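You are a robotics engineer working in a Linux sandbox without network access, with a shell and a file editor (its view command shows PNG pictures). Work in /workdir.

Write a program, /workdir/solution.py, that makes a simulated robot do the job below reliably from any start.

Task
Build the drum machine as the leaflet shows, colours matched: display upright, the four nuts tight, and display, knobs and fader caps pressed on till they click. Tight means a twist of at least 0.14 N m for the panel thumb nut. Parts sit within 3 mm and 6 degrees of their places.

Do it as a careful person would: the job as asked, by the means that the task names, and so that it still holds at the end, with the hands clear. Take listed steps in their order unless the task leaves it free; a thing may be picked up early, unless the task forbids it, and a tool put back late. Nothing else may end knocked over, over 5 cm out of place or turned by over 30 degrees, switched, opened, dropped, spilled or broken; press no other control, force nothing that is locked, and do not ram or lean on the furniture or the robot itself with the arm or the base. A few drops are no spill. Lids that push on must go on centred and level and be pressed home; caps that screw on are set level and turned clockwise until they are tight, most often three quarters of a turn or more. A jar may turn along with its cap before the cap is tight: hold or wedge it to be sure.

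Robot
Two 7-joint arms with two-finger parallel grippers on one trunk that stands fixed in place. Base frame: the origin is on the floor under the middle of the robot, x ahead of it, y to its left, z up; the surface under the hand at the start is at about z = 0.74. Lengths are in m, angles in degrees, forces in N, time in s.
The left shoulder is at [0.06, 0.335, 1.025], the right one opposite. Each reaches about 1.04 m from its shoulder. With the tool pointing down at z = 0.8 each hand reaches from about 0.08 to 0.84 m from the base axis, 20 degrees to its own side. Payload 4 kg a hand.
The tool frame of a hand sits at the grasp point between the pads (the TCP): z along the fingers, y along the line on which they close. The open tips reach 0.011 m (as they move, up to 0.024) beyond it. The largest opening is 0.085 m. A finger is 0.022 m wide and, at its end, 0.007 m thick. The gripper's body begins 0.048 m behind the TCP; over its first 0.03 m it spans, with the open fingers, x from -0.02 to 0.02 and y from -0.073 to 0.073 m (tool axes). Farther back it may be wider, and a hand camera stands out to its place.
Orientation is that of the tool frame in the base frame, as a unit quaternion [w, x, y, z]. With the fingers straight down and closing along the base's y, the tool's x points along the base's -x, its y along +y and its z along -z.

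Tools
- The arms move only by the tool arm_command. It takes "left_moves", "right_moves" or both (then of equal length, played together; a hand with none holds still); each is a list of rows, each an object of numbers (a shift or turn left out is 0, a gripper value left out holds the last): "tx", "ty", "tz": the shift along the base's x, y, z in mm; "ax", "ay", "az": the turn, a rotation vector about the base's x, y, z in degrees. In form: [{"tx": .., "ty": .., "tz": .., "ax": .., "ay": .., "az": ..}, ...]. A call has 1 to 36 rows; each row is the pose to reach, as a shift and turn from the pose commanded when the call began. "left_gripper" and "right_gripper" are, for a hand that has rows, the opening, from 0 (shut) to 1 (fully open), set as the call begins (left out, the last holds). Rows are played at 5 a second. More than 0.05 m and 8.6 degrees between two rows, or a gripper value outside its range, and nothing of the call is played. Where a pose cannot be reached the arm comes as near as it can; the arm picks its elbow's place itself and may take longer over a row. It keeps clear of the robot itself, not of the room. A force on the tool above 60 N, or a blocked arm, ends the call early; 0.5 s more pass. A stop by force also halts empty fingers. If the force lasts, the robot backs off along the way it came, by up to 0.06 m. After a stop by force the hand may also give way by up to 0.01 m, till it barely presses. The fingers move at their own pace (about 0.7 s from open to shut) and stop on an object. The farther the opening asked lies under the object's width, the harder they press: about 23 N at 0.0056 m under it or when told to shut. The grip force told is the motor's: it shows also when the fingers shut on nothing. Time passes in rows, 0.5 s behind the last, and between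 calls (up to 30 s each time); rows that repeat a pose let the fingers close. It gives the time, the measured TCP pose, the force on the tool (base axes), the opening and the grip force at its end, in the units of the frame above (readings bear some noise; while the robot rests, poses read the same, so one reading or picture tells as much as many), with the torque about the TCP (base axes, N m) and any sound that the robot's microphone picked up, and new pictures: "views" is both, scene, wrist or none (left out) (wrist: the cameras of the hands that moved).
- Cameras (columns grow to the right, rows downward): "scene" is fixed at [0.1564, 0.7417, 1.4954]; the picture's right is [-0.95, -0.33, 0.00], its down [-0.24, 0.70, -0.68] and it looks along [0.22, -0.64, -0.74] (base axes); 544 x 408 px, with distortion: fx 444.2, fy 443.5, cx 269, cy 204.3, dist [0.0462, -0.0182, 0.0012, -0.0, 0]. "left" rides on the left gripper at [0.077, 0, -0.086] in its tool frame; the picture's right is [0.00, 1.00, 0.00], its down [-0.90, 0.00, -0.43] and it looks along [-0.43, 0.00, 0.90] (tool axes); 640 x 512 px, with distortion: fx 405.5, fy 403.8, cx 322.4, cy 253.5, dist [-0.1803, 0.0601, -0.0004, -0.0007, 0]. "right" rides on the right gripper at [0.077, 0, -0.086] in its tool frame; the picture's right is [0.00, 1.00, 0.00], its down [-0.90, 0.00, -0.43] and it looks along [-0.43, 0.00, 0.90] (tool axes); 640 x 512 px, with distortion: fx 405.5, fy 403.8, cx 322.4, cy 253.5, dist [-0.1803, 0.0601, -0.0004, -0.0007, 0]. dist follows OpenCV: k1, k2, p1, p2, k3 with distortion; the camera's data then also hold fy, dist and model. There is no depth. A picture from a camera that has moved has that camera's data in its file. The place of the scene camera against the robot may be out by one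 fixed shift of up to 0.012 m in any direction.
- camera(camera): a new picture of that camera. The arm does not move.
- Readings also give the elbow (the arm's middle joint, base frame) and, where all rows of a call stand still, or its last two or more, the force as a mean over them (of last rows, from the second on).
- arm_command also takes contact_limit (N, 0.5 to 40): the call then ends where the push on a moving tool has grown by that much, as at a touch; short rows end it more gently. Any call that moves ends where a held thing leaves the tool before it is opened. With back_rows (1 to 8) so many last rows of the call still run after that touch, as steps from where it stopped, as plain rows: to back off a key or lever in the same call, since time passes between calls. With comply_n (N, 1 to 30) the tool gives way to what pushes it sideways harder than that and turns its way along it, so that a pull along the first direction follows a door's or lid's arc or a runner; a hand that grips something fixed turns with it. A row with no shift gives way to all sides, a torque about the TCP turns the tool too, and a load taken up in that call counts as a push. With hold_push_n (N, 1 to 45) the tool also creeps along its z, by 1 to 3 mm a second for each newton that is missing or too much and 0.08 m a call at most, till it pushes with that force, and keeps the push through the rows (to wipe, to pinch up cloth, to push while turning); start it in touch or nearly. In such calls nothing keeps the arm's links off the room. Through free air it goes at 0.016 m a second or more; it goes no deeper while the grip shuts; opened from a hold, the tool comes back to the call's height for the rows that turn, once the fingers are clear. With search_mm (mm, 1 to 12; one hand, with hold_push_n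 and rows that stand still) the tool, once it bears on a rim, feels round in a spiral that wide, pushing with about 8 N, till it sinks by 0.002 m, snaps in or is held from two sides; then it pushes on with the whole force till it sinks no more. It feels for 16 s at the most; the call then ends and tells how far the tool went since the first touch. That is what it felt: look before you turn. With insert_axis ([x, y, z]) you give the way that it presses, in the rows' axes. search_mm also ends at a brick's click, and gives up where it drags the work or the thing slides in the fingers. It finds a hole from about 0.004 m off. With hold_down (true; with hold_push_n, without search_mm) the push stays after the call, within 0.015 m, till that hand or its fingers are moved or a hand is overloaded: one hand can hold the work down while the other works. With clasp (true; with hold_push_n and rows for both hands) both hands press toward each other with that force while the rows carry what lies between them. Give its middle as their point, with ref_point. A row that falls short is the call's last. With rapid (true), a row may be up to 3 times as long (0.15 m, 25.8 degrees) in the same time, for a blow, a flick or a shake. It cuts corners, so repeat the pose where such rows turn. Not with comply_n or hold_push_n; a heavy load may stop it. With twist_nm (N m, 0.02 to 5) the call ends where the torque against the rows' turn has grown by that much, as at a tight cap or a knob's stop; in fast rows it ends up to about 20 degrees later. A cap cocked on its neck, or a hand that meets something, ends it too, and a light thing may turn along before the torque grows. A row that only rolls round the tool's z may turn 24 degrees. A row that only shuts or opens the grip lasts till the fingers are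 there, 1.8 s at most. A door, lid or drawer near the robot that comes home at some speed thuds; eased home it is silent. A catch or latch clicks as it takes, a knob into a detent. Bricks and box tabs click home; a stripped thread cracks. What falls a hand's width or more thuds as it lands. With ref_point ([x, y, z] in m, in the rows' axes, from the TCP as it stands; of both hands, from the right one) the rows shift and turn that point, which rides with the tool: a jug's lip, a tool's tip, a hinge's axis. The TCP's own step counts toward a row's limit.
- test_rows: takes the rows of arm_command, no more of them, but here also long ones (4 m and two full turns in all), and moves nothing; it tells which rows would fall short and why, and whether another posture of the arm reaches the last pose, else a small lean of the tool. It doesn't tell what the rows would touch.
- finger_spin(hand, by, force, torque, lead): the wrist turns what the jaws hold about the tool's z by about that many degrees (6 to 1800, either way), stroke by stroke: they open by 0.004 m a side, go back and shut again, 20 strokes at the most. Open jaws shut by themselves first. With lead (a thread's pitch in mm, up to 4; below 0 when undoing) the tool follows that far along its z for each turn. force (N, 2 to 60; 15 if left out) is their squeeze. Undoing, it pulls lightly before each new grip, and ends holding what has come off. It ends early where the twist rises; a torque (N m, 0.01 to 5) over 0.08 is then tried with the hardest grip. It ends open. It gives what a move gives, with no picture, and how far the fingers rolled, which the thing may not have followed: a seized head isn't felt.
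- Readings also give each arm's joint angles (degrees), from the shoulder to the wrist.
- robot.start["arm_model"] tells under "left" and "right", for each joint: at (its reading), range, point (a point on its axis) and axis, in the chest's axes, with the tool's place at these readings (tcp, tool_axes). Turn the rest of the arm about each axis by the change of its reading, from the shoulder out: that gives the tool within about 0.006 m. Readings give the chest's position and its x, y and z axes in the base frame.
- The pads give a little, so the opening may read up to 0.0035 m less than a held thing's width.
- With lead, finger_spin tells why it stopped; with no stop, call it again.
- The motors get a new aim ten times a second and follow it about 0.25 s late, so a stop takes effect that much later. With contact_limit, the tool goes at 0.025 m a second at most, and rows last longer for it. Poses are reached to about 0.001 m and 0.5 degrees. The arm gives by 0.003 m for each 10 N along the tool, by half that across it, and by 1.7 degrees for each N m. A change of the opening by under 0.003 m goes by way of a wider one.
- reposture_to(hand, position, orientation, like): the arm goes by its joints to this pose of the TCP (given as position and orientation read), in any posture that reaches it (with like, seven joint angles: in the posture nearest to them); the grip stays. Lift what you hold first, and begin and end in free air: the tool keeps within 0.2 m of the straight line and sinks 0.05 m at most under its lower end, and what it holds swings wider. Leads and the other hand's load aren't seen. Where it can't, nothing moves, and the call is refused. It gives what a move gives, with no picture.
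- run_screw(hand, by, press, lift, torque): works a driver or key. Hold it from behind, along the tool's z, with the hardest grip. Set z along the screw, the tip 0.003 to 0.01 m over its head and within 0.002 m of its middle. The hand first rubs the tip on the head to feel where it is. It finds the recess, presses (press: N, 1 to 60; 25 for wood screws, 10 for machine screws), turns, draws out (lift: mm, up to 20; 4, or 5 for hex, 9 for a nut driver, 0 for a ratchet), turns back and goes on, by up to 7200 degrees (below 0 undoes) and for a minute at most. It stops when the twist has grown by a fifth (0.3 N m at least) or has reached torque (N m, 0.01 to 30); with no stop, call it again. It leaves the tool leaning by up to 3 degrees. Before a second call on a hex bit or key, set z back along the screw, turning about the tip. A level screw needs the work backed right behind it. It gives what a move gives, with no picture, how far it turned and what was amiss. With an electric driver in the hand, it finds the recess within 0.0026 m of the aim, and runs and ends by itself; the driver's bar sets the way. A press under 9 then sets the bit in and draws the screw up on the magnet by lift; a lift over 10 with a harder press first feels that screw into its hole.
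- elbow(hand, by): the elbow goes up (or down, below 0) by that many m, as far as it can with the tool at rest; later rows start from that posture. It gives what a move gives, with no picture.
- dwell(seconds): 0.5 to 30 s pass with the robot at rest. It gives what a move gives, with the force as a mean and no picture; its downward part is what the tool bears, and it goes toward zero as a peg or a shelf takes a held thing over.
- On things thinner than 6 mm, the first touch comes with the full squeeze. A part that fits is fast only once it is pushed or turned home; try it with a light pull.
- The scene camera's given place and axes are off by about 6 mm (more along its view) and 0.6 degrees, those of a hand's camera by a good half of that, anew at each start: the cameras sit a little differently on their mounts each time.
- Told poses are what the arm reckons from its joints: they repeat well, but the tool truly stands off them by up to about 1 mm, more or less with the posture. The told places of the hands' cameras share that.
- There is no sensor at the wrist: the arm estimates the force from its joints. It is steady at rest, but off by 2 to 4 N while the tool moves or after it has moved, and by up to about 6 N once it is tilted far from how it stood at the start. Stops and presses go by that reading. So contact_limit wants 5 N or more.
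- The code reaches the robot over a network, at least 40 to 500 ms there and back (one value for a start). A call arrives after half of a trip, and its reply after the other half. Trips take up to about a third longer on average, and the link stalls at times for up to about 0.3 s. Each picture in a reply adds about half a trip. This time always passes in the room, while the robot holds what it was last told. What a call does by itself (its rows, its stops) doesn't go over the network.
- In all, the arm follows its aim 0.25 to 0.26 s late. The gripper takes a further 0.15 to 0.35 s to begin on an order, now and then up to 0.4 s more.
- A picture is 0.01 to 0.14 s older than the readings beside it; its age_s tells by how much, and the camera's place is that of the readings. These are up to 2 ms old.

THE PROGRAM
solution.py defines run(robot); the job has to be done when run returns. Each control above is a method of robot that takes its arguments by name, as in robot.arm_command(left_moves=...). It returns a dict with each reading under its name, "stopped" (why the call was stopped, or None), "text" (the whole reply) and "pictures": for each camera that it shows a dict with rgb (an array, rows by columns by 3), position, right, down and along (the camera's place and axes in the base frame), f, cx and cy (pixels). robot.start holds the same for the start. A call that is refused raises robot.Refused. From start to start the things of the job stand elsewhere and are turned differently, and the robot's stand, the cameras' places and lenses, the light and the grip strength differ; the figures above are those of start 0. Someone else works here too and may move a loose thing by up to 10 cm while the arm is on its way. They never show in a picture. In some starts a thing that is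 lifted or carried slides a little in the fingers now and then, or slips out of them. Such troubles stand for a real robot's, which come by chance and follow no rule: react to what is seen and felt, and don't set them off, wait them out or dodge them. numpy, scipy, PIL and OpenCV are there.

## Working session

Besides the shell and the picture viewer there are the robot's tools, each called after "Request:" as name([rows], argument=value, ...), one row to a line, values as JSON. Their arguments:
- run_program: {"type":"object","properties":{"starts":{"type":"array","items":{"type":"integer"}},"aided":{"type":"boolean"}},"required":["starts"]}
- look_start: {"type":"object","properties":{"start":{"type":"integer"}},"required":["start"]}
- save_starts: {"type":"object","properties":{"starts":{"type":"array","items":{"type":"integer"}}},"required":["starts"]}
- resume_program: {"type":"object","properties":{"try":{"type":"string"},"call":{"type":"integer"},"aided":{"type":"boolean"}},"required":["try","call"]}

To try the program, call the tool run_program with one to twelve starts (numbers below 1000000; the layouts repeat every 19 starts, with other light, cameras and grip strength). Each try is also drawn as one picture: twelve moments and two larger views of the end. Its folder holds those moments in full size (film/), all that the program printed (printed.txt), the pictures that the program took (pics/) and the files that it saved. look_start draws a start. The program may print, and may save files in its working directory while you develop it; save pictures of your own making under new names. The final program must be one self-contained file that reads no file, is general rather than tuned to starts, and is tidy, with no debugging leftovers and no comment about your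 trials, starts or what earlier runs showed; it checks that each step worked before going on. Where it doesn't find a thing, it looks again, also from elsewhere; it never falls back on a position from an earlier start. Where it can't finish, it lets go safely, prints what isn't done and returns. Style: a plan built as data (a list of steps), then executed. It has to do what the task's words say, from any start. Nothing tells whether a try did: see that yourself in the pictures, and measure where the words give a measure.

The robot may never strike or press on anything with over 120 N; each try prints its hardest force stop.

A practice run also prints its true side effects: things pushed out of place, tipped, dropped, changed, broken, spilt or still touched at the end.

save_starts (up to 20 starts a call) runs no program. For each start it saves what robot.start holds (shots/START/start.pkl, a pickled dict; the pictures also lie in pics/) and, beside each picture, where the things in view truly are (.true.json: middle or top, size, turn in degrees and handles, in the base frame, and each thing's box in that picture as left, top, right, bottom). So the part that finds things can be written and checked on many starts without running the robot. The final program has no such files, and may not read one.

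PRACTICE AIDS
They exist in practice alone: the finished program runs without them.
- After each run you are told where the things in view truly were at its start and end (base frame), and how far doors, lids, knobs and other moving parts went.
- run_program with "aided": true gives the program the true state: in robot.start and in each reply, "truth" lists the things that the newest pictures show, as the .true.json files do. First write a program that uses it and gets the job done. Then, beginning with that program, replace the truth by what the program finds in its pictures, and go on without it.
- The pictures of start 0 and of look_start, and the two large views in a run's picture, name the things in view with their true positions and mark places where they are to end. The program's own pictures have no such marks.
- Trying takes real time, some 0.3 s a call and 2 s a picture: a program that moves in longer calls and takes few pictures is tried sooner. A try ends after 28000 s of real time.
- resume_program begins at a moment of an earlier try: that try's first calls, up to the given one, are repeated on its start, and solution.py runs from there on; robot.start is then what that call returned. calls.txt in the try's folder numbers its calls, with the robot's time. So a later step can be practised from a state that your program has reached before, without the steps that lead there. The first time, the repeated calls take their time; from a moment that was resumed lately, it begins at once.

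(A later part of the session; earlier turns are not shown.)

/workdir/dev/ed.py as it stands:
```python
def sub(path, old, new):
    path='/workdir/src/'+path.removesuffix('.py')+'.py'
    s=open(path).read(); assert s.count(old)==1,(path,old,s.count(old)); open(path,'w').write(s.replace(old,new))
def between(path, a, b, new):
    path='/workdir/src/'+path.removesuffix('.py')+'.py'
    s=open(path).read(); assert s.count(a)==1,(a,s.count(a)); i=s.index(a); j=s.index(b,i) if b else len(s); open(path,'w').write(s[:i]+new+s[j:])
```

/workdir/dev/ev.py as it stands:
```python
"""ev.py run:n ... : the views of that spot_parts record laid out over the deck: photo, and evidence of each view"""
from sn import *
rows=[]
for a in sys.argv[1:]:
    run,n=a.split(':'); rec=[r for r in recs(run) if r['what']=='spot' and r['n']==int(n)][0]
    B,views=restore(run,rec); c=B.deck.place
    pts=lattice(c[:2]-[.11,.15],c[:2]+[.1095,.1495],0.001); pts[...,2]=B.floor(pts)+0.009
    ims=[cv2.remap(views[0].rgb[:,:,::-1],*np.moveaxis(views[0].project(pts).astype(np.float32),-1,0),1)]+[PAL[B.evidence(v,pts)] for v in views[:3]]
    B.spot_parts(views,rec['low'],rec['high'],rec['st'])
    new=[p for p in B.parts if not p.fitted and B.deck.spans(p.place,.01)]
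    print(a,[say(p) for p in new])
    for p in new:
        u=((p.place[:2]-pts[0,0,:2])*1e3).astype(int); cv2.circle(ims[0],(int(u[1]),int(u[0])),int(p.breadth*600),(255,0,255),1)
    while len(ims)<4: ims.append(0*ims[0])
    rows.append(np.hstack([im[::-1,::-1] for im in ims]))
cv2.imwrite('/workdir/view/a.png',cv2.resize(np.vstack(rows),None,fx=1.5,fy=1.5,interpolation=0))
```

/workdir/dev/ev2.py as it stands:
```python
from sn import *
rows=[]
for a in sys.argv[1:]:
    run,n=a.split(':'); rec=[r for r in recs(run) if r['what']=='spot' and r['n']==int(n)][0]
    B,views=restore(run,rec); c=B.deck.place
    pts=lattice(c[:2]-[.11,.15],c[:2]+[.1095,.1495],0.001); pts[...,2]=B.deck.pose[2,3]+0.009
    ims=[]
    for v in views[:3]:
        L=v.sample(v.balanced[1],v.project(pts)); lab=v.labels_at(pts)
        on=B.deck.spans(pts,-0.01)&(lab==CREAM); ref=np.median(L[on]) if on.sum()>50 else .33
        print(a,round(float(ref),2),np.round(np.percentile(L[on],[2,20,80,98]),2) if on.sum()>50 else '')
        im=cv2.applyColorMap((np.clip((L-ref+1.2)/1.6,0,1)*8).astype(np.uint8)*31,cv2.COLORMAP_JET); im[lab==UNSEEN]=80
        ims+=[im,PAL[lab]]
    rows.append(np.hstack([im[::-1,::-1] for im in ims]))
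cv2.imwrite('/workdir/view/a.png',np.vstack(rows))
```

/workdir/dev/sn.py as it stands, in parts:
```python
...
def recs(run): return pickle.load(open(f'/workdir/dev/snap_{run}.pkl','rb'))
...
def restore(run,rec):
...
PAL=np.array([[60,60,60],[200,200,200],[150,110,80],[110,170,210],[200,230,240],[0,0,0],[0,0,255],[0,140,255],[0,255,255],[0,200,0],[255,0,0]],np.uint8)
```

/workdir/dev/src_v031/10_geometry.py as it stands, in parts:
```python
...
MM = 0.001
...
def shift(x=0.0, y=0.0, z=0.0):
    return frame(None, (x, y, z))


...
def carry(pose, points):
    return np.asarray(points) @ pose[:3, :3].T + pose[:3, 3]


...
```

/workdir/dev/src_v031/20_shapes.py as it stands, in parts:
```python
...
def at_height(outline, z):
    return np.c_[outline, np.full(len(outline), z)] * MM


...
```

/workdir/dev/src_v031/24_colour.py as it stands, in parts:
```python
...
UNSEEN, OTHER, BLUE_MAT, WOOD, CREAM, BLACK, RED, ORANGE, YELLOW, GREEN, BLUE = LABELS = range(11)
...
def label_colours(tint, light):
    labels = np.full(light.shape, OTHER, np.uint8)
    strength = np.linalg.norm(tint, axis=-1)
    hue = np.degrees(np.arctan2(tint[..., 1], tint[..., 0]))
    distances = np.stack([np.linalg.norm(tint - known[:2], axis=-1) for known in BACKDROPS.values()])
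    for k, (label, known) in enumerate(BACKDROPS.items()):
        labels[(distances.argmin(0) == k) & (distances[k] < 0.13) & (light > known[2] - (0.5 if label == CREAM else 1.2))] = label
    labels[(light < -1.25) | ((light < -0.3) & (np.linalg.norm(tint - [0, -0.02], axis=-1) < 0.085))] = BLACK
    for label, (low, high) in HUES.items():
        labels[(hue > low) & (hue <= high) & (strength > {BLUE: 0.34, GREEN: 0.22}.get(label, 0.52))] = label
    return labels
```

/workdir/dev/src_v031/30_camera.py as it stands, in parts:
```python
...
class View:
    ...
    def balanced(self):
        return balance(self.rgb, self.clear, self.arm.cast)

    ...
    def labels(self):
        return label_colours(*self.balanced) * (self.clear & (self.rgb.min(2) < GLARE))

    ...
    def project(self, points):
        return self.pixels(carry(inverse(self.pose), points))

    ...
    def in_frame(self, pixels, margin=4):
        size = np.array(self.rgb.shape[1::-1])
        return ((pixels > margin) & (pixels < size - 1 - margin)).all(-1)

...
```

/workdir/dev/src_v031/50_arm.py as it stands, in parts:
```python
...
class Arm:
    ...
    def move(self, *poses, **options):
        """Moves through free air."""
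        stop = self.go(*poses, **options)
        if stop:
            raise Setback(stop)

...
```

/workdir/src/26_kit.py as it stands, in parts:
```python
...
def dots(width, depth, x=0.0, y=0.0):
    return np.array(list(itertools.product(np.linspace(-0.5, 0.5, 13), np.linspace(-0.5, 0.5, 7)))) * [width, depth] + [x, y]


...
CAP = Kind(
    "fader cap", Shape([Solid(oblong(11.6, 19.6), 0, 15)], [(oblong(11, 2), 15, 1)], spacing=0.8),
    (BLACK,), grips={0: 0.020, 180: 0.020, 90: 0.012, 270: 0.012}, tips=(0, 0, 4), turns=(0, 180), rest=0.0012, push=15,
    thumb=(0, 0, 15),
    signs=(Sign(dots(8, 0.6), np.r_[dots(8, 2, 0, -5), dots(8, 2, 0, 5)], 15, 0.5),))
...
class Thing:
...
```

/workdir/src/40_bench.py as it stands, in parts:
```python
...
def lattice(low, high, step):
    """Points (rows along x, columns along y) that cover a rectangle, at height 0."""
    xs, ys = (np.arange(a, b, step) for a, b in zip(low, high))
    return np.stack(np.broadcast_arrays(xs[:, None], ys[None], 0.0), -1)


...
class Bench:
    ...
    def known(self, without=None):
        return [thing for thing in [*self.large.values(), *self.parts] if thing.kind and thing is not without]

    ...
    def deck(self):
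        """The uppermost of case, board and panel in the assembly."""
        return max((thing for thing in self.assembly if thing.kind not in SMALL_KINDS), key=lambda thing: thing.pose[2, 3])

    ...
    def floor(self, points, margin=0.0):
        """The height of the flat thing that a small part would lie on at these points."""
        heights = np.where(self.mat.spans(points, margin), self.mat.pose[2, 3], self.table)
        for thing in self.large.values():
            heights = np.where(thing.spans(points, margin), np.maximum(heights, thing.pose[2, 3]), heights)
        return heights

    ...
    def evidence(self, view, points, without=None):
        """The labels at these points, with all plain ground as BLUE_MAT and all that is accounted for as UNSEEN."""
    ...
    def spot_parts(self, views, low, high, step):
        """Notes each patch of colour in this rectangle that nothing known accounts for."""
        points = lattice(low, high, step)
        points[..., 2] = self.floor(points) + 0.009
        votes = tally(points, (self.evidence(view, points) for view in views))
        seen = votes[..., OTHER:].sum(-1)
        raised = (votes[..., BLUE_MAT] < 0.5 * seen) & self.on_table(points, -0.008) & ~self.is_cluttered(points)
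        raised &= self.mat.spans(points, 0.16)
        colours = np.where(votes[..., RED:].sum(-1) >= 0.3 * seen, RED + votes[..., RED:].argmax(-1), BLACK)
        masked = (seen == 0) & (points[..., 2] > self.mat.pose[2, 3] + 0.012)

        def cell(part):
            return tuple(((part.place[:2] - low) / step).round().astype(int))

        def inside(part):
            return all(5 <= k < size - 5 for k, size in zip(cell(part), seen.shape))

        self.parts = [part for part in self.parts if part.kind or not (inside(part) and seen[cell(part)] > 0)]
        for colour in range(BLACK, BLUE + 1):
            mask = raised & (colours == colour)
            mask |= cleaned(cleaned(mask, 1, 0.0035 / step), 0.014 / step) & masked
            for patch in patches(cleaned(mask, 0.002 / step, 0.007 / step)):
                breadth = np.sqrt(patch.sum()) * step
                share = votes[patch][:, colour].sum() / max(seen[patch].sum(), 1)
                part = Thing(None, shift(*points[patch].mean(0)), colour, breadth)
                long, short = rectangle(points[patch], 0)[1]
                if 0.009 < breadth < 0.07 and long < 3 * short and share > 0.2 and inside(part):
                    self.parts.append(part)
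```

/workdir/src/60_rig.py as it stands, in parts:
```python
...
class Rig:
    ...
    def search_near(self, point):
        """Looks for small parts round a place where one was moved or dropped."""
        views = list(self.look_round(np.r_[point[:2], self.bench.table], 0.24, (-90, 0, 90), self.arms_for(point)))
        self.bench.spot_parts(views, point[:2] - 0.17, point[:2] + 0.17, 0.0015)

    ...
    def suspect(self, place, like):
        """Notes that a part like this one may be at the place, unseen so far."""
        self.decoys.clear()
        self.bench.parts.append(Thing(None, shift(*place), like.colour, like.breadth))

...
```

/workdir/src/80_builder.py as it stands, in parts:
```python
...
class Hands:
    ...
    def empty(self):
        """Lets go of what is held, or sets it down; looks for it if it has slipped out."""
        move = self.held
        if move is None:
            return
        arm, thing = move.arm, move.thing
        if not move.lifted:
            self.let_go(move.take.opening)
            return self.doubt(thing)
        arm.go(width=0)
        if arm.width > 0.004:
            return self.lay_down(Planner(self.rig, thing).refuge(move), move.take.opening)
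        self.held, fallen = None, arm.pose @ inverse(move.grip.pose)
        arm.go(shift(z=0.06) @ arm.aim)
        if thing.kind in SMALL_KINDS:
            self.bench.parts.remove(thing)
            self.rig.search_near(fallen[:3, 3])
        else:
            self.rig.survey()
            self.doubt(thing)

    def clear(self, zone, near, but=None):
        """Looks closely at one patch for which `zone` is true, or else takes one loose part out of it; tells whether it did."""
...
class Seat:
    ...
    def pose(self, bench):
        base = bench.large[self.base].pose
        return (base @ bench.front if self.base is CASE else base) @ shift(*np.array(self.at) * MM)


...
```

```bash
cd /workdir/dev; python ev.py 026_start71:243 026_start67:290 031_start82:761 031_start80:541; cp ../view/a.png ../view/b.png; python ev2.py 026_start71:243 026_start67:290 031_start82:761 031_start80:541; python -c "
import cv2,numpy as np
a=cv2.imread('../view/a.png');b=cv2.imread('../view/b.png');w=max(a.shape[1],b.shape[1])
cv2.imwrite('../view/a.png',np.vstack([np.pad(i,((0,0),(0,w-i.shape[1]),(0,0))) for i in (b,a)]))"
```

```text
026_start71:243 ['ynut@458,203,789', 'k10@509,195,787', 'k9@464,161,787']
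026_start67:290 ['ynut@709,101,789', 'k9@695,74,787']
031_start82:761 ['opad@430,18,775', 'ynut@457,-57,785', 'k16@479,-113,787']
031_start80:541 ['k16@453,234,786', 'g12@476,216,786']
026_start71:243 0.17 [-0.14 -0.    0.33  0.45]
026_start71:243 0.37 [-0.13  0.15  0.44  0.55]
026_start67:290 0.32 [-0.11  0.17  0.42  0.57]
026_start67:290 0.31 [-0.12  0.16  0.4   0.48]
031_start82:761 0.36 [-0.15  0.04  0.5   0.58]
031_start82:761 0.37 [-0.12  0.15  0.48  0.51]
031_start80:541 0.31 [-0.14  0.09  0.44  0.53]
031_start80:541 0.16 [-0.16  0.05  0.23  0.29]
031_start80:541 0.29 [-0.1   0.16  0.4   0.47]Traceback (most recent call last):
  File "/workdir/dev/ev2.py", line 15, in <module>
    cv2.imwrite('/workdir/view/a.png',np.vstack(rows))
                                      ~~~~~~~~~^^^^^^
    return _nx.concatenate(arrs, 0, dtype=dtype, casting=casting)
           ~~~~~~~~~~~~~~~^^^^^^^^^^^^^^^^^^^^^^^^^^^^^^^^^^^^^^^
ValueError: all the input array dimensions except for the concatenation axis must match exactly, but along dimension 1, the array at index 0 has size 1200 and the array at index 3 has size 1800
```

View /workdir/view/a.png

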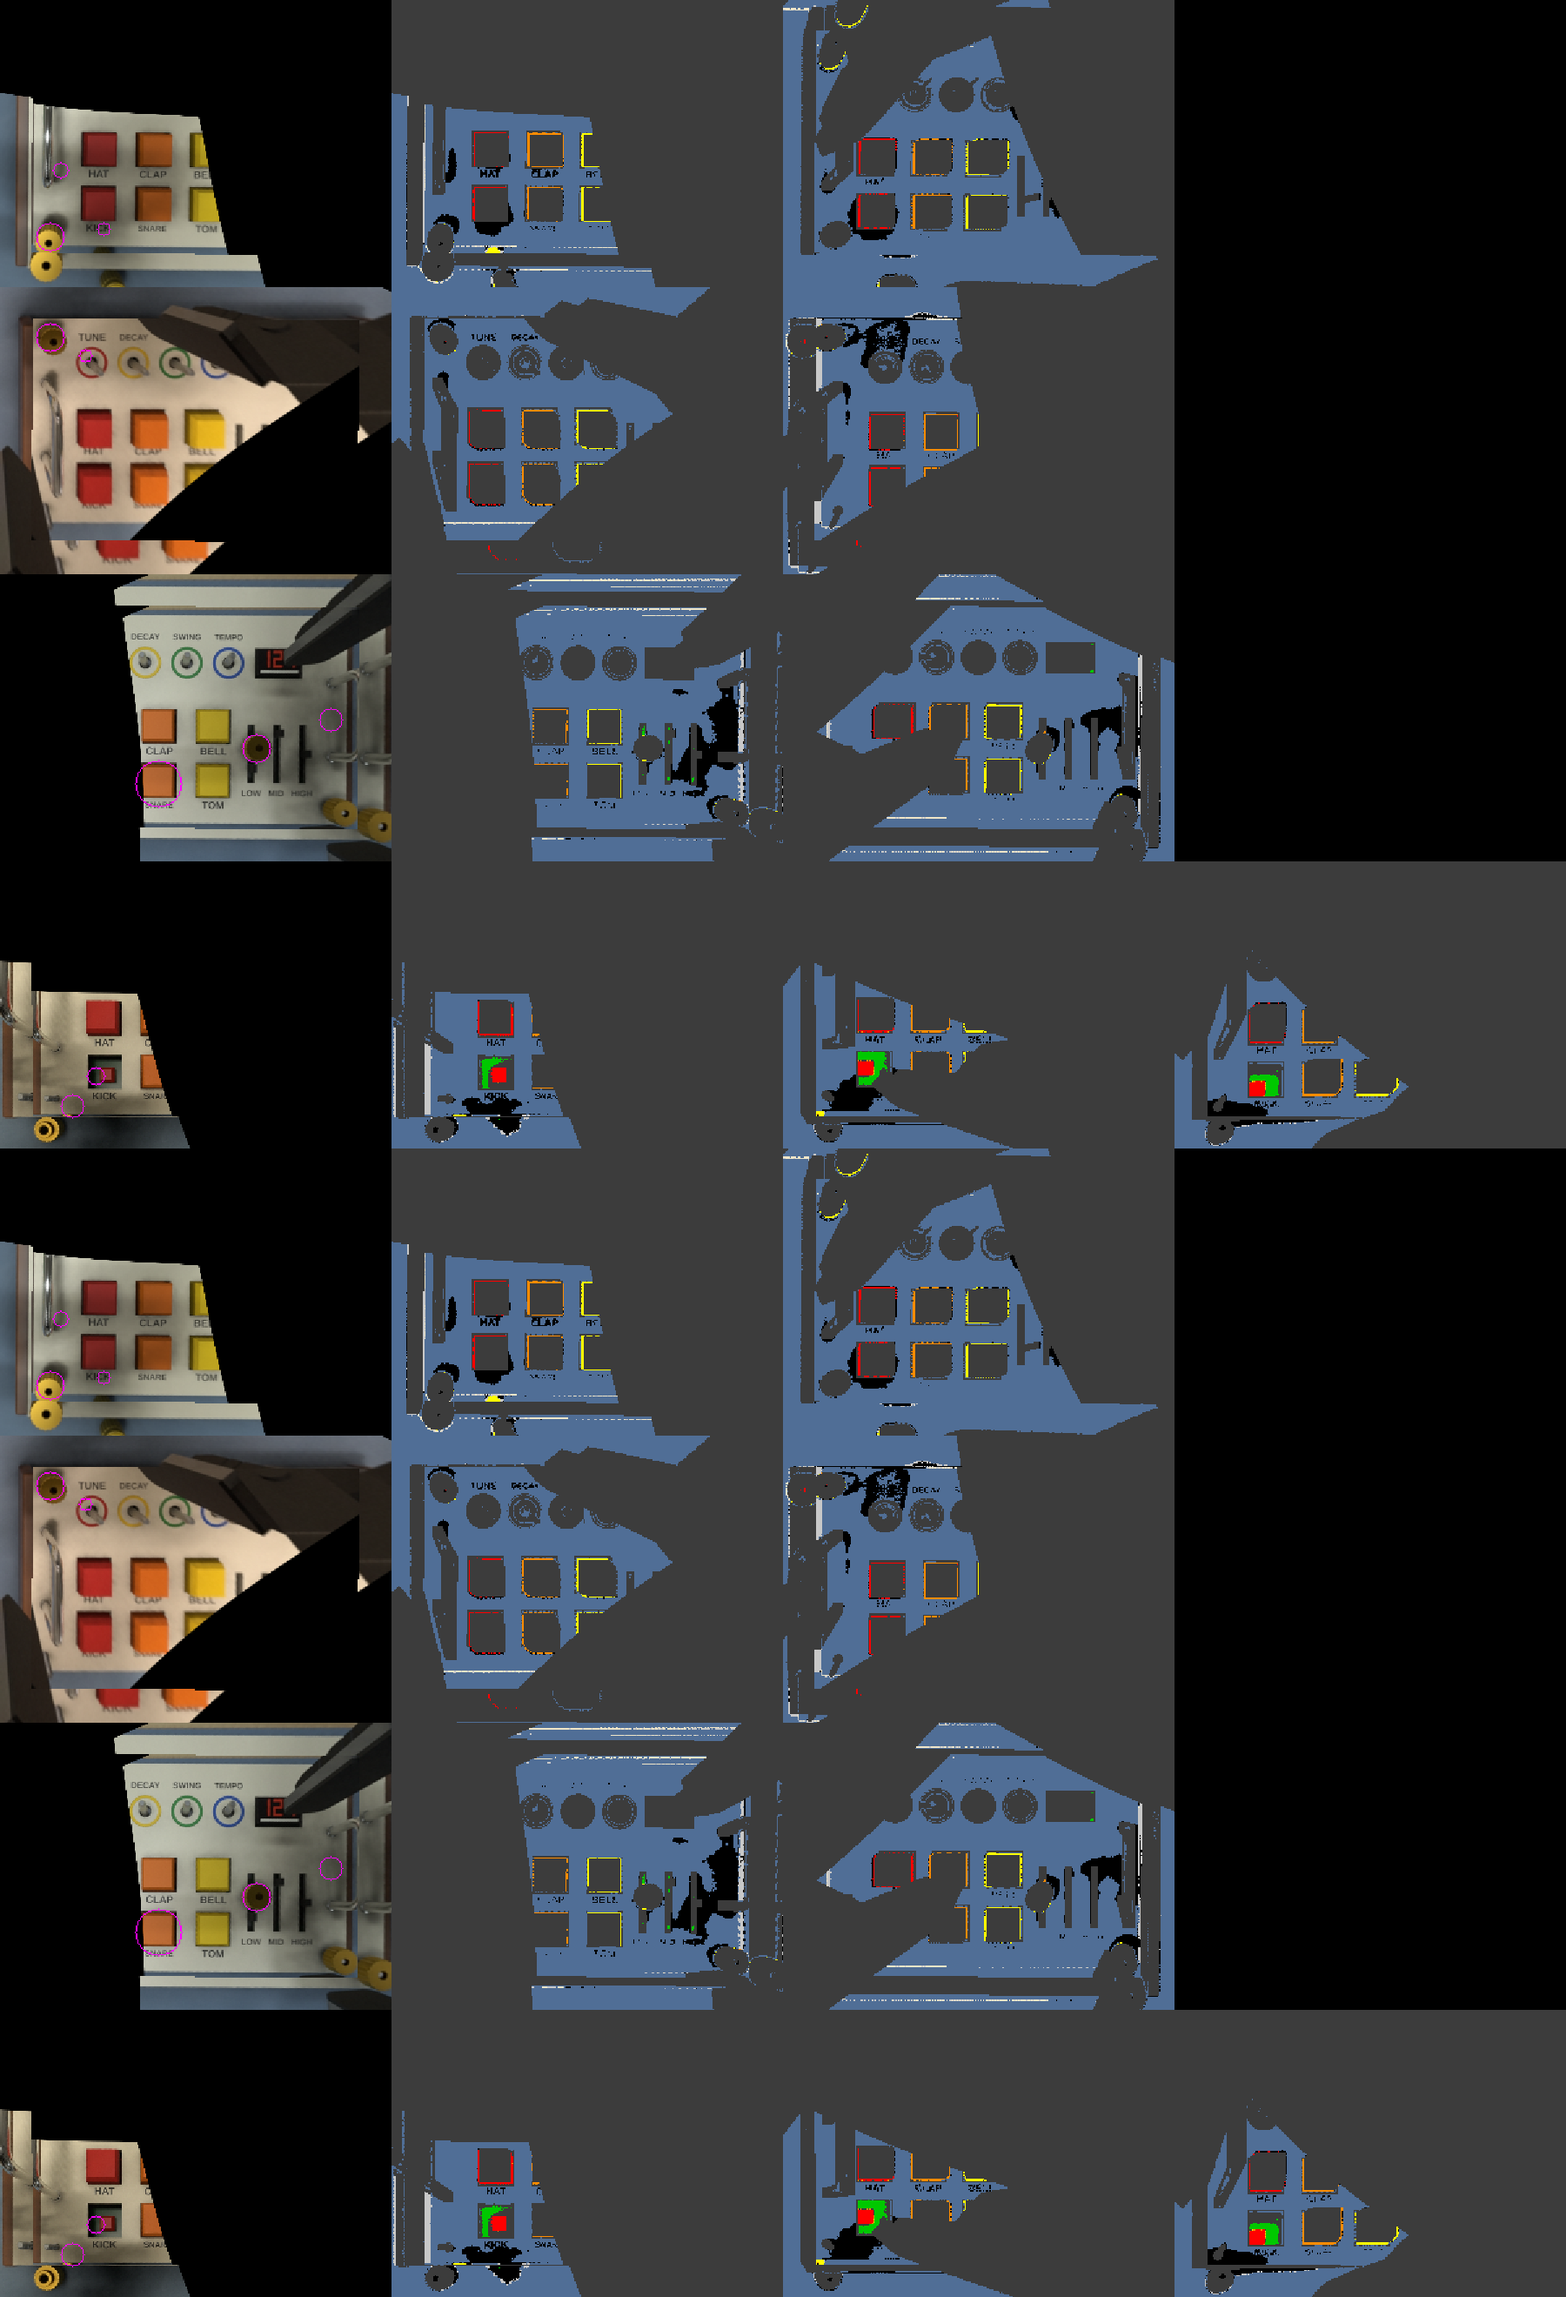

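```bash
cd /workdir/dev; cat > tl.py <<'EOF'
from sn import *
def stat(tag,v,pts):
    px=v.project(pts).round().astype(int); ok=v.in_frame(px)&True; px=px[ok]
    lab=v.labels[px[:,1],px[:,0]]; k=lab==OTHER
    if k.sum()<25: return
    t=v.balanced[0][px[k,1],px[k,0]]; L=v.balanced[1][px[k,1],px[k,0]]
    print(tag,k.sum(),f'{k.mean():.2f}','tint',np.round(np.median(t,0),2),'light',np.round(np.percentile(L,[10,50,90]),2))
for a,at in (('026_start71:243',(-69,-68)),('026_start67:290',(-80,62)),('031_start82:761',(100,-1)),('031_start80:541',(-95,-78))):
    run,n=a.split(':'); rec=[r for r in recs(run) if r['what']=='spot' and r['n']==int(n)][0]; B,views=restore(run,rec)
    for v in views: stat('shadow '+a,v,carry(B.deck.pose,at_height(dots(16,10,*at),0)))
for run in ('031_start80','031_start82','031_start78'):
    for rec in recs(run):
        if rec['what']!='spot' or rec['who']=='take_stock': continue
        if not any(t[0]=='fader cap' and t[4] for t in rec['bench']['parts']): continue
        B,views=restore(run,rec); cap=[t for t in B.parts if t.fitted and t.kind is CAP][0]
        for v in views: stat(f'cap {run} {rec["n"]}',v,carry(cap.pose,at_height(np.r_[dots(8,4,0,-6),dots(8,4,0,6)],15)))
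EOF
python tl.py | awk 'NR<30 || NR%3==0'
```

```text
shadow 026_start71:243 74 0.81 tint [ 0.06 -0.15] light [-0.78 -0.48 -0.31]
shadow 026_start71:243 69 0.76 tint [ 0.07 -0.15] light [-0.67 -0.48 -0.24]
shadow 026_start67:290 65 0.71 tint [ 0.06 -0.2 ] light [-0.67 -0.41 -0.25]
shadow 031_start82:761 35 0.38 tint [ 0.04 -0.18] light [-0.26 -0.19 -0.17]
shadow 031_start82:761 91 1.00 tint [ 0.04 -0.18] light [-0.35 -0.3  -0.22]
shadow 031_start80:541 59 0.65 tint [ 0.04 -0.17] light [-0.33 -0.24 -0.2 ]
shadow 031_start80:541 91 1.00 tint [ 0.04 -0.16] light [-0.44 -0.38 -0.32]
shadow 031_start80:541 91 1.00 tint [ 0.04 -0.18] light [-0.49 -0.46 -0.42]
cap 031_start80 983 179 0.98 tint [ 0.01 -0.04] light [-0.22 -0.19 -0.18]
cap 031_start80 1037 174 0.96 tint [ 0.02 -0.04] light [-0.2  -0.18 -0.17]
cap 031_start80 1050 171 0.94 tint [ 0.02 -0.04] light [-0.2  -0.18 -0.17]
cap 031_start80 1053 173 0.95 tint [ 0.01 -0.04] light [-0.2  -0.18 -0.18]
cap 031_start80 1068 88 0.48 tint [-0.   -0.02] light [-0.29 -0.28 -0.26]
cap 031_start80 1084 97 0.53 tint [-0.01 -0.02] light [-0.3  -0.29 -0.27]
cap 031_start80 1098 145 0.80 tint [ 0.01 -0.04] light [-0.23 -0.19 -0.18]
cap 031_start80 1117 36 0.20 tint [ 0.   -0.04] light [-0.22 -0.18 -0.17]
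cap 031_start80 1135 149 0.82 tint [ 0.02 -0.04] light [-0.25 -0.18 -0.18]
cap 031_start80 1148 28 0.15 tint [ 0.01 -0.04] light [-0.2  -0.18 -0.17]
cap 031_start80 1165 103 0.57 tint [-0.   -0.02] light [-0.29 -0.27 -0.26]
cap 031_start80 1180 155 0.85 tint [ 0.01 -0.04] light [-0.22 -0.19 -0.18]
cap 031_start82 951 178 0.98 tint [-0.01 -0.03] light [-0.27 -0.24 -0.23]
cap 031_start82 964 31 0.17 tint [ 0.02 -0.18] light [-1.04 -0.96 -0.68]
cap 031_start82 975 29 0.16 tint [ 0.04 -0.13] light [-0.65 -0.53 -0.37]
cap 031_start82 975 141 0.77 tint [ 0.01 -0.04] light [-0.27 -0.25 -0.23]
cap 031_start82 992 35 0.19 tint [ 0.03 -0.15] light [-0.63 -0.49 -0.31]
cap 031_start82 992 140 0.77 tint [ 0.   -0.04] light [-0.27 -0.24 -0.23]
cap 031_start82 1013 166 0.91 tint [ 0.   -0.04] light [-0.25 -0.23 -0.22]
cap 031_start82 1043 138 0.76 tint [ 0.   -0.05] light [-0.27 -0.24 -0.23]
cap 031_start82 1043 33 0.18 tint [ 0.03 -0.13] light [-0.61 -0.46 -0.32]
cap 031_start82 1057 181 0.99 tint [-0.   -0.03] light [-0.23 -0.21 -0.19]
cap 031_start82 1071 31 0.17 tint [ 0.01 -0.07] light [-0.26 -0.21 -0.17]
cap 031_start82 1074 40 0.22 tint [ 0.03 -0.13] light [-0.66 -0.48 -0.32]
cap 031_start82 1097 70 0.38 tint [-0.03 -0.02] light [-0.29 -0.27 -0.25]
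cap 031_start82 1100 77 0.42 tint [ 0.01 -0.05] light [-0.26 -0.2  -0.18]
cap 031_start82 1126 136 0.75 tint [ 0.   -0.05] light [-0.27 -0.24 -0.23]
```

```bash
cd /workdir/dev; python - <<'EOF'
from ed import *
sub('24_colour.py','''        labels[(distances.argmin(0) == k) & (distances[k] < 0.13) & (light > known[2] - (0.5 if label == CREAM else 1.2))] = label
''','''        shade = np.where(distances[k] < 0.075, 1.05, 0.5) if label == CREAM else 1.2
        labels[(distances.argmin(0) == k) & (distances[k] < 0.13) & (light > known[2] - shade)] = label
''')
EOF
(python cmp.py 026_start57 026_start58 026_start71 026_start60 026_start63 026_start65 031_start80 031_start78 > cmpA.log 2>&1 ) & (python cmp.py 026_start73 026_start74 026_start75 026_start66 026_start67 026_start69 031_start82 031_start88 > cmpB.log 2>&1); wait; cat cmpA.log cmpB.log | sed -E 's/ [rg][0-9]+@P\[-[678][0-9],-[45][0-9]\]//g; s/ b[0-9]+@P\[5.,4.\]//; s/ o[0-9]+@B\[-[23].,-[45].\]//; s/ g[0-9]+@P\[[12].,3.\]//' | grep -v "+ -$" | cut -c1-200
```

```text
026_start57 [24, 0, 0]
58 418 search rear right nut + y14@P[110,73] -
58 432 study rear right nut + y20@P[121,70] - y15@P[127,71]
58 435 study rear right nut + y9@P[129,80] -
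026_start58 [46, 3, 1]
026_start71 [28, 0, 0]
026_start60 [25, 0, 0]
026_start63 [27, 0, 0]
026_start65 [26, 0, 0]
80 654 search front right nut + y11@P[115,-73] -
80 873 take_s blue knob + b19@P[60,45] -
80 963 search left fader cap + k17@P[64,-85] -
80 983 search middle fader cap + k11@P[64,-92] -
80 1037 search right fader cap + k16@P[61,-85] - k9@P[60,-80]
80 1050 search right fader cap + k9@P[82,-39] -
80 1053 search right fader cap + k10@P[82,-39] -
80 1068 search right fader cap + k10@P[80,-39] r13@P[-59,-47] -
80 1084 search right fader cap + k10@P[81,-39] k9@P[83,-51] -
80 1095 take_s right fader cap + k14@P[84,-46] -
80 1098 search right fader cap + k10@P[82,-41] -
80 1117 search right fader cap + k10@P[82,-39] k9@P[83,-51] -
80 1135 search right fader cap + k10@P[82,-41] -
80 1148 search right fader cap + k10@P[82,-39] k9@P[83,-51] -
80 1158 take_s right fader cap + k15@P[84,-46] b18@P[60,45] -
80 1165 search right fader cap + k10@P[80,-40] k9@P[83,-52] -
80 1180 search right fader cap + k9@P[81,-41] -
031_start80 [128, 103, 1]
78 51 search rear red pad + r30@B[-72,-6] - g9@B[72,-87]
78 64 search rear red pad + r30@B[-72,-6] - g10@B[36,-86]
78 128 search rear red pad + r21@B[-61,-9] -
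78 153 search rear red pad + r30@B[-71,-7] - g12@B[-126,-59]
78 155 study rear red pad + k10@B[74,-89] - g12@B[73,-86]
78 177 search rear red pad + r28@B[-65,-10] -
031_start78 [68, 6, 4]
026_start73 [22, 0, 0]
026_start74 [31, 0, 0]
026_start75 [30, 0, 0]
026_start66 [30, 0, 0]
026_start67 [32, 0, 0]
026_start69 [23, 0, 0]
82 89 search rear orange pad + - g10@B[-127,-55]
82 102 search rear orange pad + o31@B[-28,-6] -
82 121 search rear orange pad + - g10@B[-107,-86]
82 124 study rear orange pad + - o10@B[-36,-17]
82 164 search rear yellow pad + - g9@B[127,-28]
82 219 search front orange pad + - g10@B[-57,84]
82 267 search front orange pad + - g10@B[-127,-59] g9@B[127,12] g9@B[127,-3]
82 326 search front orange pad + - g13@B[127,-60] g12@B[126,-36]
82 373 search front orange pad + - g10@B[127,28] g9@B[-109,86]
82 430 search front yellow pad + - g63@B[-62,48] g9@B[122,-58]
82 452 search display + - g13@B[57,-87] g11@B[31,-87] g9@B[90,-87]
82 484 study display + k17@B[-28,-12] -
82 490 search display + - g12@B[101,-87] g9@B[81,-87]
82 500 take_s display + k14@B[-21,-3] -
82 521 search display + - g9@B[123,39]
82 930 search left fader cap + k9@P[49,-36] -
82 1066 take_s right fader cap + - k9@C[141,25]
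82 1136 take_s right fader cap + - k11@C[139,66] k9@C[138,-73]
031_start82 [133, 29, 23]
88 880 study blue knob + g19@P[15,20] -
88 883 search blue knob + g18@P[15,20] -
031_start88 [99, 14, 0]
```

```bash
cd /workdir/dev; cat > ev3.py <<'EOF'
"""ev3.py run:n:x,y ... zoom: photo and evidence of each view round a place on the deck (mm)"""
from sn import *
rows=[]
for a in sys.argv[1:]:
    run,n,at=a.split(':'); rec=[r for r in recs(run) if r['what']=='spot' and r['n']==int(n)][0]
    B,views=restore(run,rec); c=carry(B.deck.pose,np.r_[[float(x) for x in at.split(',')],0]*MM)
    pts=lattice(c[:2]-.04,c[:2]+.0397,0.001); pts[...,2]=B.floor(pts)+0.009; ims=[]
    for v in views[:3]: ims+=[cv2.remap(v.rgb[:,:,::-1],*np.moveaxis(v.project(pts).astype(np.float32),-1,0),1),PAL[B.evidence(v,pts)]]
    while len(ims)<6: ims.append(0*ims[0])
    rows.append(np.hstack([im[::-1,::-1] for im in ims]))
cv2.imwrite('/workdir/view/a.png',cv2.resize(np.vstack(rows),None,fx=3.5,fy=3.5,interpolation=0))
EOF
python ev3.py 031_start80:1050:75,-35 031_start80:1068:75,-35 031_start82:930:55,-35 031_start82:951:55,-35 031_start82:1057:55,-35
```

```text
(no output)
```

View /workdir/view/a.png

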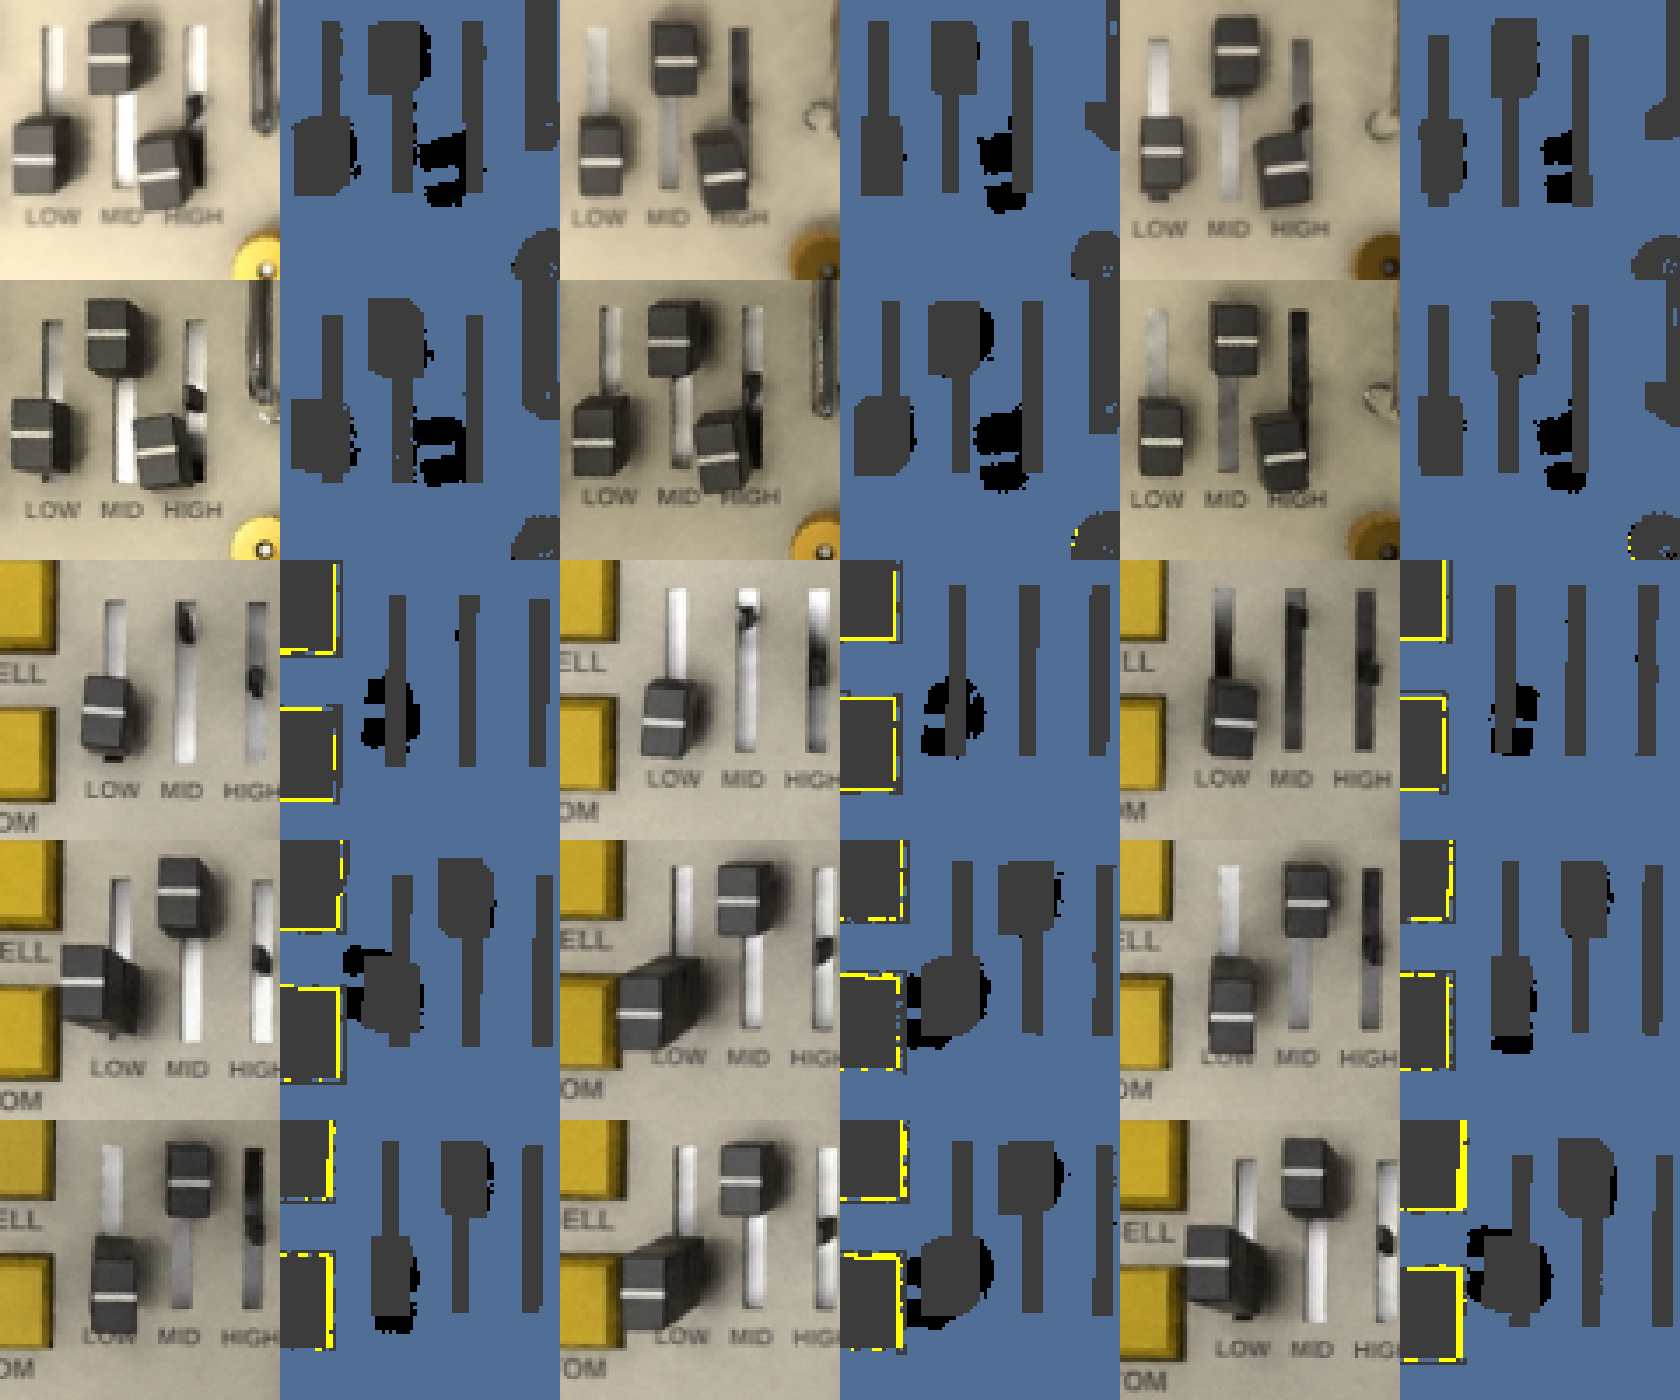

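```bash
cd /workdir/dev; python - <<'EOF'
from ed import *
sub('40_bench.py','''        masked = (seen == 0) & (points[..., 2] > self.mat.pose[2, 3] + 0.012)
''','''        aloft = points[..., 2] > self.mat.pose[2, 3] + 0.012      # where slots, stems and the like cut a patch to pieces
''')
sub('40_bench.py','0.014 / step) & masked','0.014 / step) & aloft')
sub('80_builder.py','''            self.rig.search_near(fallen[:3, 3])
''','''            self.rig.search_near(fallen[:3, 3])
            if move.seating and np.linalg.norm((fallen - move.goal)[:2, 3]) < 0.03:
                self.rig.suspect(carry(move.goal, thing.kind.middle), thing)
''')
sub('60_rig.py','''        """Notes that a part like this one may be at the place, unseen so far."""
        self.decoys.clear()
        self.bench.parts.append(Thing(None, shift(*place), like.colour, like.breadth))''','''        """Notes that a part like this one may be at the place, unless something loose was seen there."""
        self.decoys.clear()
        if all(part.fitted or part is like or np.linalg.norm((part.place - place)[:2]) > 0.012 for part in self.bench.parts):
            self.bench.parts.append(Thing(None, shift(*place), like.colour, like.breadth))''')
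EOF
(python cmp.py 026_start57 026_start58 026_start71 026_start60 026_start63 026_start65 031_start80 031_start78 > cmpA.log 2>&1 ) & (python cmp.py 026_start73 026_start74 026_start75 026_start66 026_start67 026_start69 031_start82 031_start88 > cmpB.log 2>&1); wait; cat cmpA.log cmpB.log | sed -E 's/ [rg][0-9]+@P\[-[5678][0-9],-[45][0-9]\]//g; s/ b[0-9]+@P\[[56].,4.\]//; s/ o[0-9]+@B\[-[23].,-[45].\]//; s/ g[0-9]+@P\[[12].,3.\]//' | grep -v "+ -" | cut -c1-200
```

```text
026_start57 [24, 0, 0]
58 418 search rear right nut + y18@P[114,73] -
58 432 study rear right nut + y22@P[120,70] - y15@P[127,71]
58 438 study rear right nut + y22@P[119,70] - y11@P[132,66] y9@P[115,76]
026_start58 [46, 3, 3]
026_start71 [28, 0, 0]
026_start60 [25, 0, 0]
026_start63 [27, 0, 0]
026_start65 [26, 0, 0]
80 654 search front right nut + y18@P[116,-74] -
80 873 take_s blue knob + r10@P[-60,-10] -
80 963 search left fader cap + k18@P[62,-85] -
80 983 search middle fader cap + k11@P[64,-92] -
80 1012 search middle fader cap + k11@P[59,-82] -
80 1037 search right fader cap + k17@P[61,-85] - k9@P[60,-80]
80 1050 search right fader cap + k14@P[83,-44] -
80 1053 search right fader cap + k14@P[83,-44] -
80 1068 search right fader cap + k16@P[82,-44] -
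80 1084 search right fader cap + k15@P[82,-44] -
80 1095 take_s right fader cap + k15@P[84,-46] -
80 1098 search right fader cap + k14@P[82,-45] -
80 1117 search right fader cap + k15@P[82,-44] -
80 1135 search right fader cap + k14@P[83,-45] -
80 1148 search right fader cap + k15@P[82,-45] -
80 1158 take_s right fader cap + k16@P[83,-46] r10@P[-61,-11] -
80 1165 search right fader cap + k16@P[82,-45] -
80 1180 search right fader cap + k14@P[82,-46] -
031_start80 [128, 105, 1]
78 51 search rear red pad + r31@B[-72,-6] - g9@B[72,-87]
78 64 search rear red pad + r30@B[-72,-6] - g10@B[36,-86]
78 128 search rear red pad + r21@B[-61,-9] -
78 153 search rear red pad + r30@B[-71,-6] - g12@B[-126,-59]
78 155 study rear red pad + k10@B[74,-89] - g12@B[73,-86]
78 177 search rear red pad + r28@B[-65,-10] -
78 446 search front left nut + y14@P[-109,-73] -
031_start78 [68, 7, 4]
026_start73 [22, 0, 0]
026_start74 [31, 0, 0]
026_start75 [30, 0, 0]
026_start66 [30, 0, 0]
026_start67 [32, 0, 0]
026_start69 [23, 0, 0]
82 23 take_s  small parts + g10@Bl[-117,-74] -
82 102 search rear orange pad + o31@B[-28,-6] -
82 384 take_s front orange pad + k14@Pl[-75,47] -
82 484 study display + k18@B[-27,-12] -
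82 487 search display + r10@B[-5,-6] -
82 500 take_s display + k16@B[-20,-2] r15@B[-1,1] -
82 930 search left fader cap + k15@P[48,-41] -
82 1066 take_s right fader cap + r18@P[-61,-11] o12@P[-18,-14] y12@P[28,-51] y10@P[120,-80] - k9@C[141,25]
82 1136 take_s right fader cap + y15@P[28,-54] - k11@C[139,66] k9@C[138,-73]
031_start82 [133, 38, 23]
88 241 study rear left nut + y25@P[-114,77] - y16@P[-112,71]
88 389 search front right nut + o9@P[-23,-37] -
88 880 study blue knob + g19@P[14,20] -
88 883 search blue knob + g18@P[15,20] -
031_start88 [99, 16, 1]
```

```bash
cd /workdir; ls; ls dev src; cat dev/build.sh; cat dev/mk.sh; wc -l src/*
```

```text
__pycache__
dev
pics
runs
shots
solution.py
src
start0
view
dev:
bench_020_start0.pkl
bench_020_start10.pkl
bench_020_start3.pkl
bench_020_start8.pkl
build.sh
cal0.py
cal_020_start0.pkl
cal_020_start10.pkl
cal_020_start3.pkl
cal_020_start8.pkl
cal_021_start22.pkl
cal_021_start27.pkl
cal_021_start34.pkl
cal_021_start36.pkl
calsets.pkl
cl_fix0.pkl
cm.py
cmp.py
cmpA.log
cmpB.log
cmps.py
conv.py
cr_fix0.pkl
devkit.py
dims.py
dims1.py
dims2.py
dims3.py
dims4.py
dims5.py
dk.py
dropper.py
dropper2.py
e1.py
e2.py
ed.py
ends.py
ev.py
ev2.py
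ev3.py
exp1.py
exp2.py
exp3.py
exp4.py
exp5.py
exp6.py
exp7.py
exp8.py
exp9.py
expbase.py
final_candidate_1.py
fit0.py
geo.py
hands_020_start0.pkl
hands_020_start10.pkl
hands_020_start3.pkl
hands_020_start8.pkl
lib0.py
mc.py
mc2.py
mk.sh
mock.py
mont.py
montage.py
pm.py
pol.py
replay.py
rp.py
sheet.py
sn.py
snap.py
snapA.log
snapB.log
snap_026_start57.pkl
snap_026_start58.pkl
snap_026_start60.pkl
snap_026_start63.pkl
snap_026_start65.pkl
snap_026_start66.pkl
snap_026_start67.pkl
snap_026_start69.pkl
snap_026_start71.pkl
snap_026_start73.pkl
snap_026_start74.pkl
snap_026_start75.pkl
snap_031_start78.pkl
snap_031_start80.pkl
snap_031_start82.pkl
snap_031_start88.pkl
src_v020
src_v021
src_v022
src_v023
src_v026
src_v031
t76.py
t76b.py
t87.py
t_a.py
t_cal.py
t_cal2.py
t_cal3.py
t_cal4.py
t_ik.py
t_judge.py
t_large.py
t_rec.py
t_surv.py
t_trunk.py
tab.py
tl.py
trace.py

src:
10_geometry.py
20_shapes.py
24_colour.py
26_kit.py
30_camera.py
40_bench.py
42_recognise.py
45_relief.py
50_arm.py
60_rig.py
70_grips.py
80_builder.py
90_plan.py
#!/bin/bash
# usage: build.sh [extra dev files appended]   (no argument = the final program)
cd /workdir
cat src/*.py "$@" > solution.py
python3 -m py_compile solution.py
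#!/bin/bash
# mk.sh "seed opts" "seed opts" : run mocks two at a time, show the notable lines
cd /workdir; printf '%s\n' "$@" | xargs -P2 -I{} sh -c 'timeout 1500 python3 -u dev/mock.py {} > "view/m_{}.txt" 2>&1'
for a in "$@"; do echo "== $a"; grep -v '^\[' "view/m_$a.txt" | grep -v reposture | cut -c1-150 | tail -${N:-25}; echo "repostures $(grep -c reposture "view/m_$a.txt")"; done
    82 src/10_geometry.py
    90 src/20_shapes.py
    49 src/24_colour.py
   214 src/26_kit.py
   216 src/30_camera.py
   254 src/40_bench.py
   191 src/42_recognise.py
    31 src/45_relief.py
   249 src/50_arm.py
   250 src/60_rig.py
   260 src/70_grips.py
   378 src/80_builder.py
    57 src/90_plan.py
  2321 total
```

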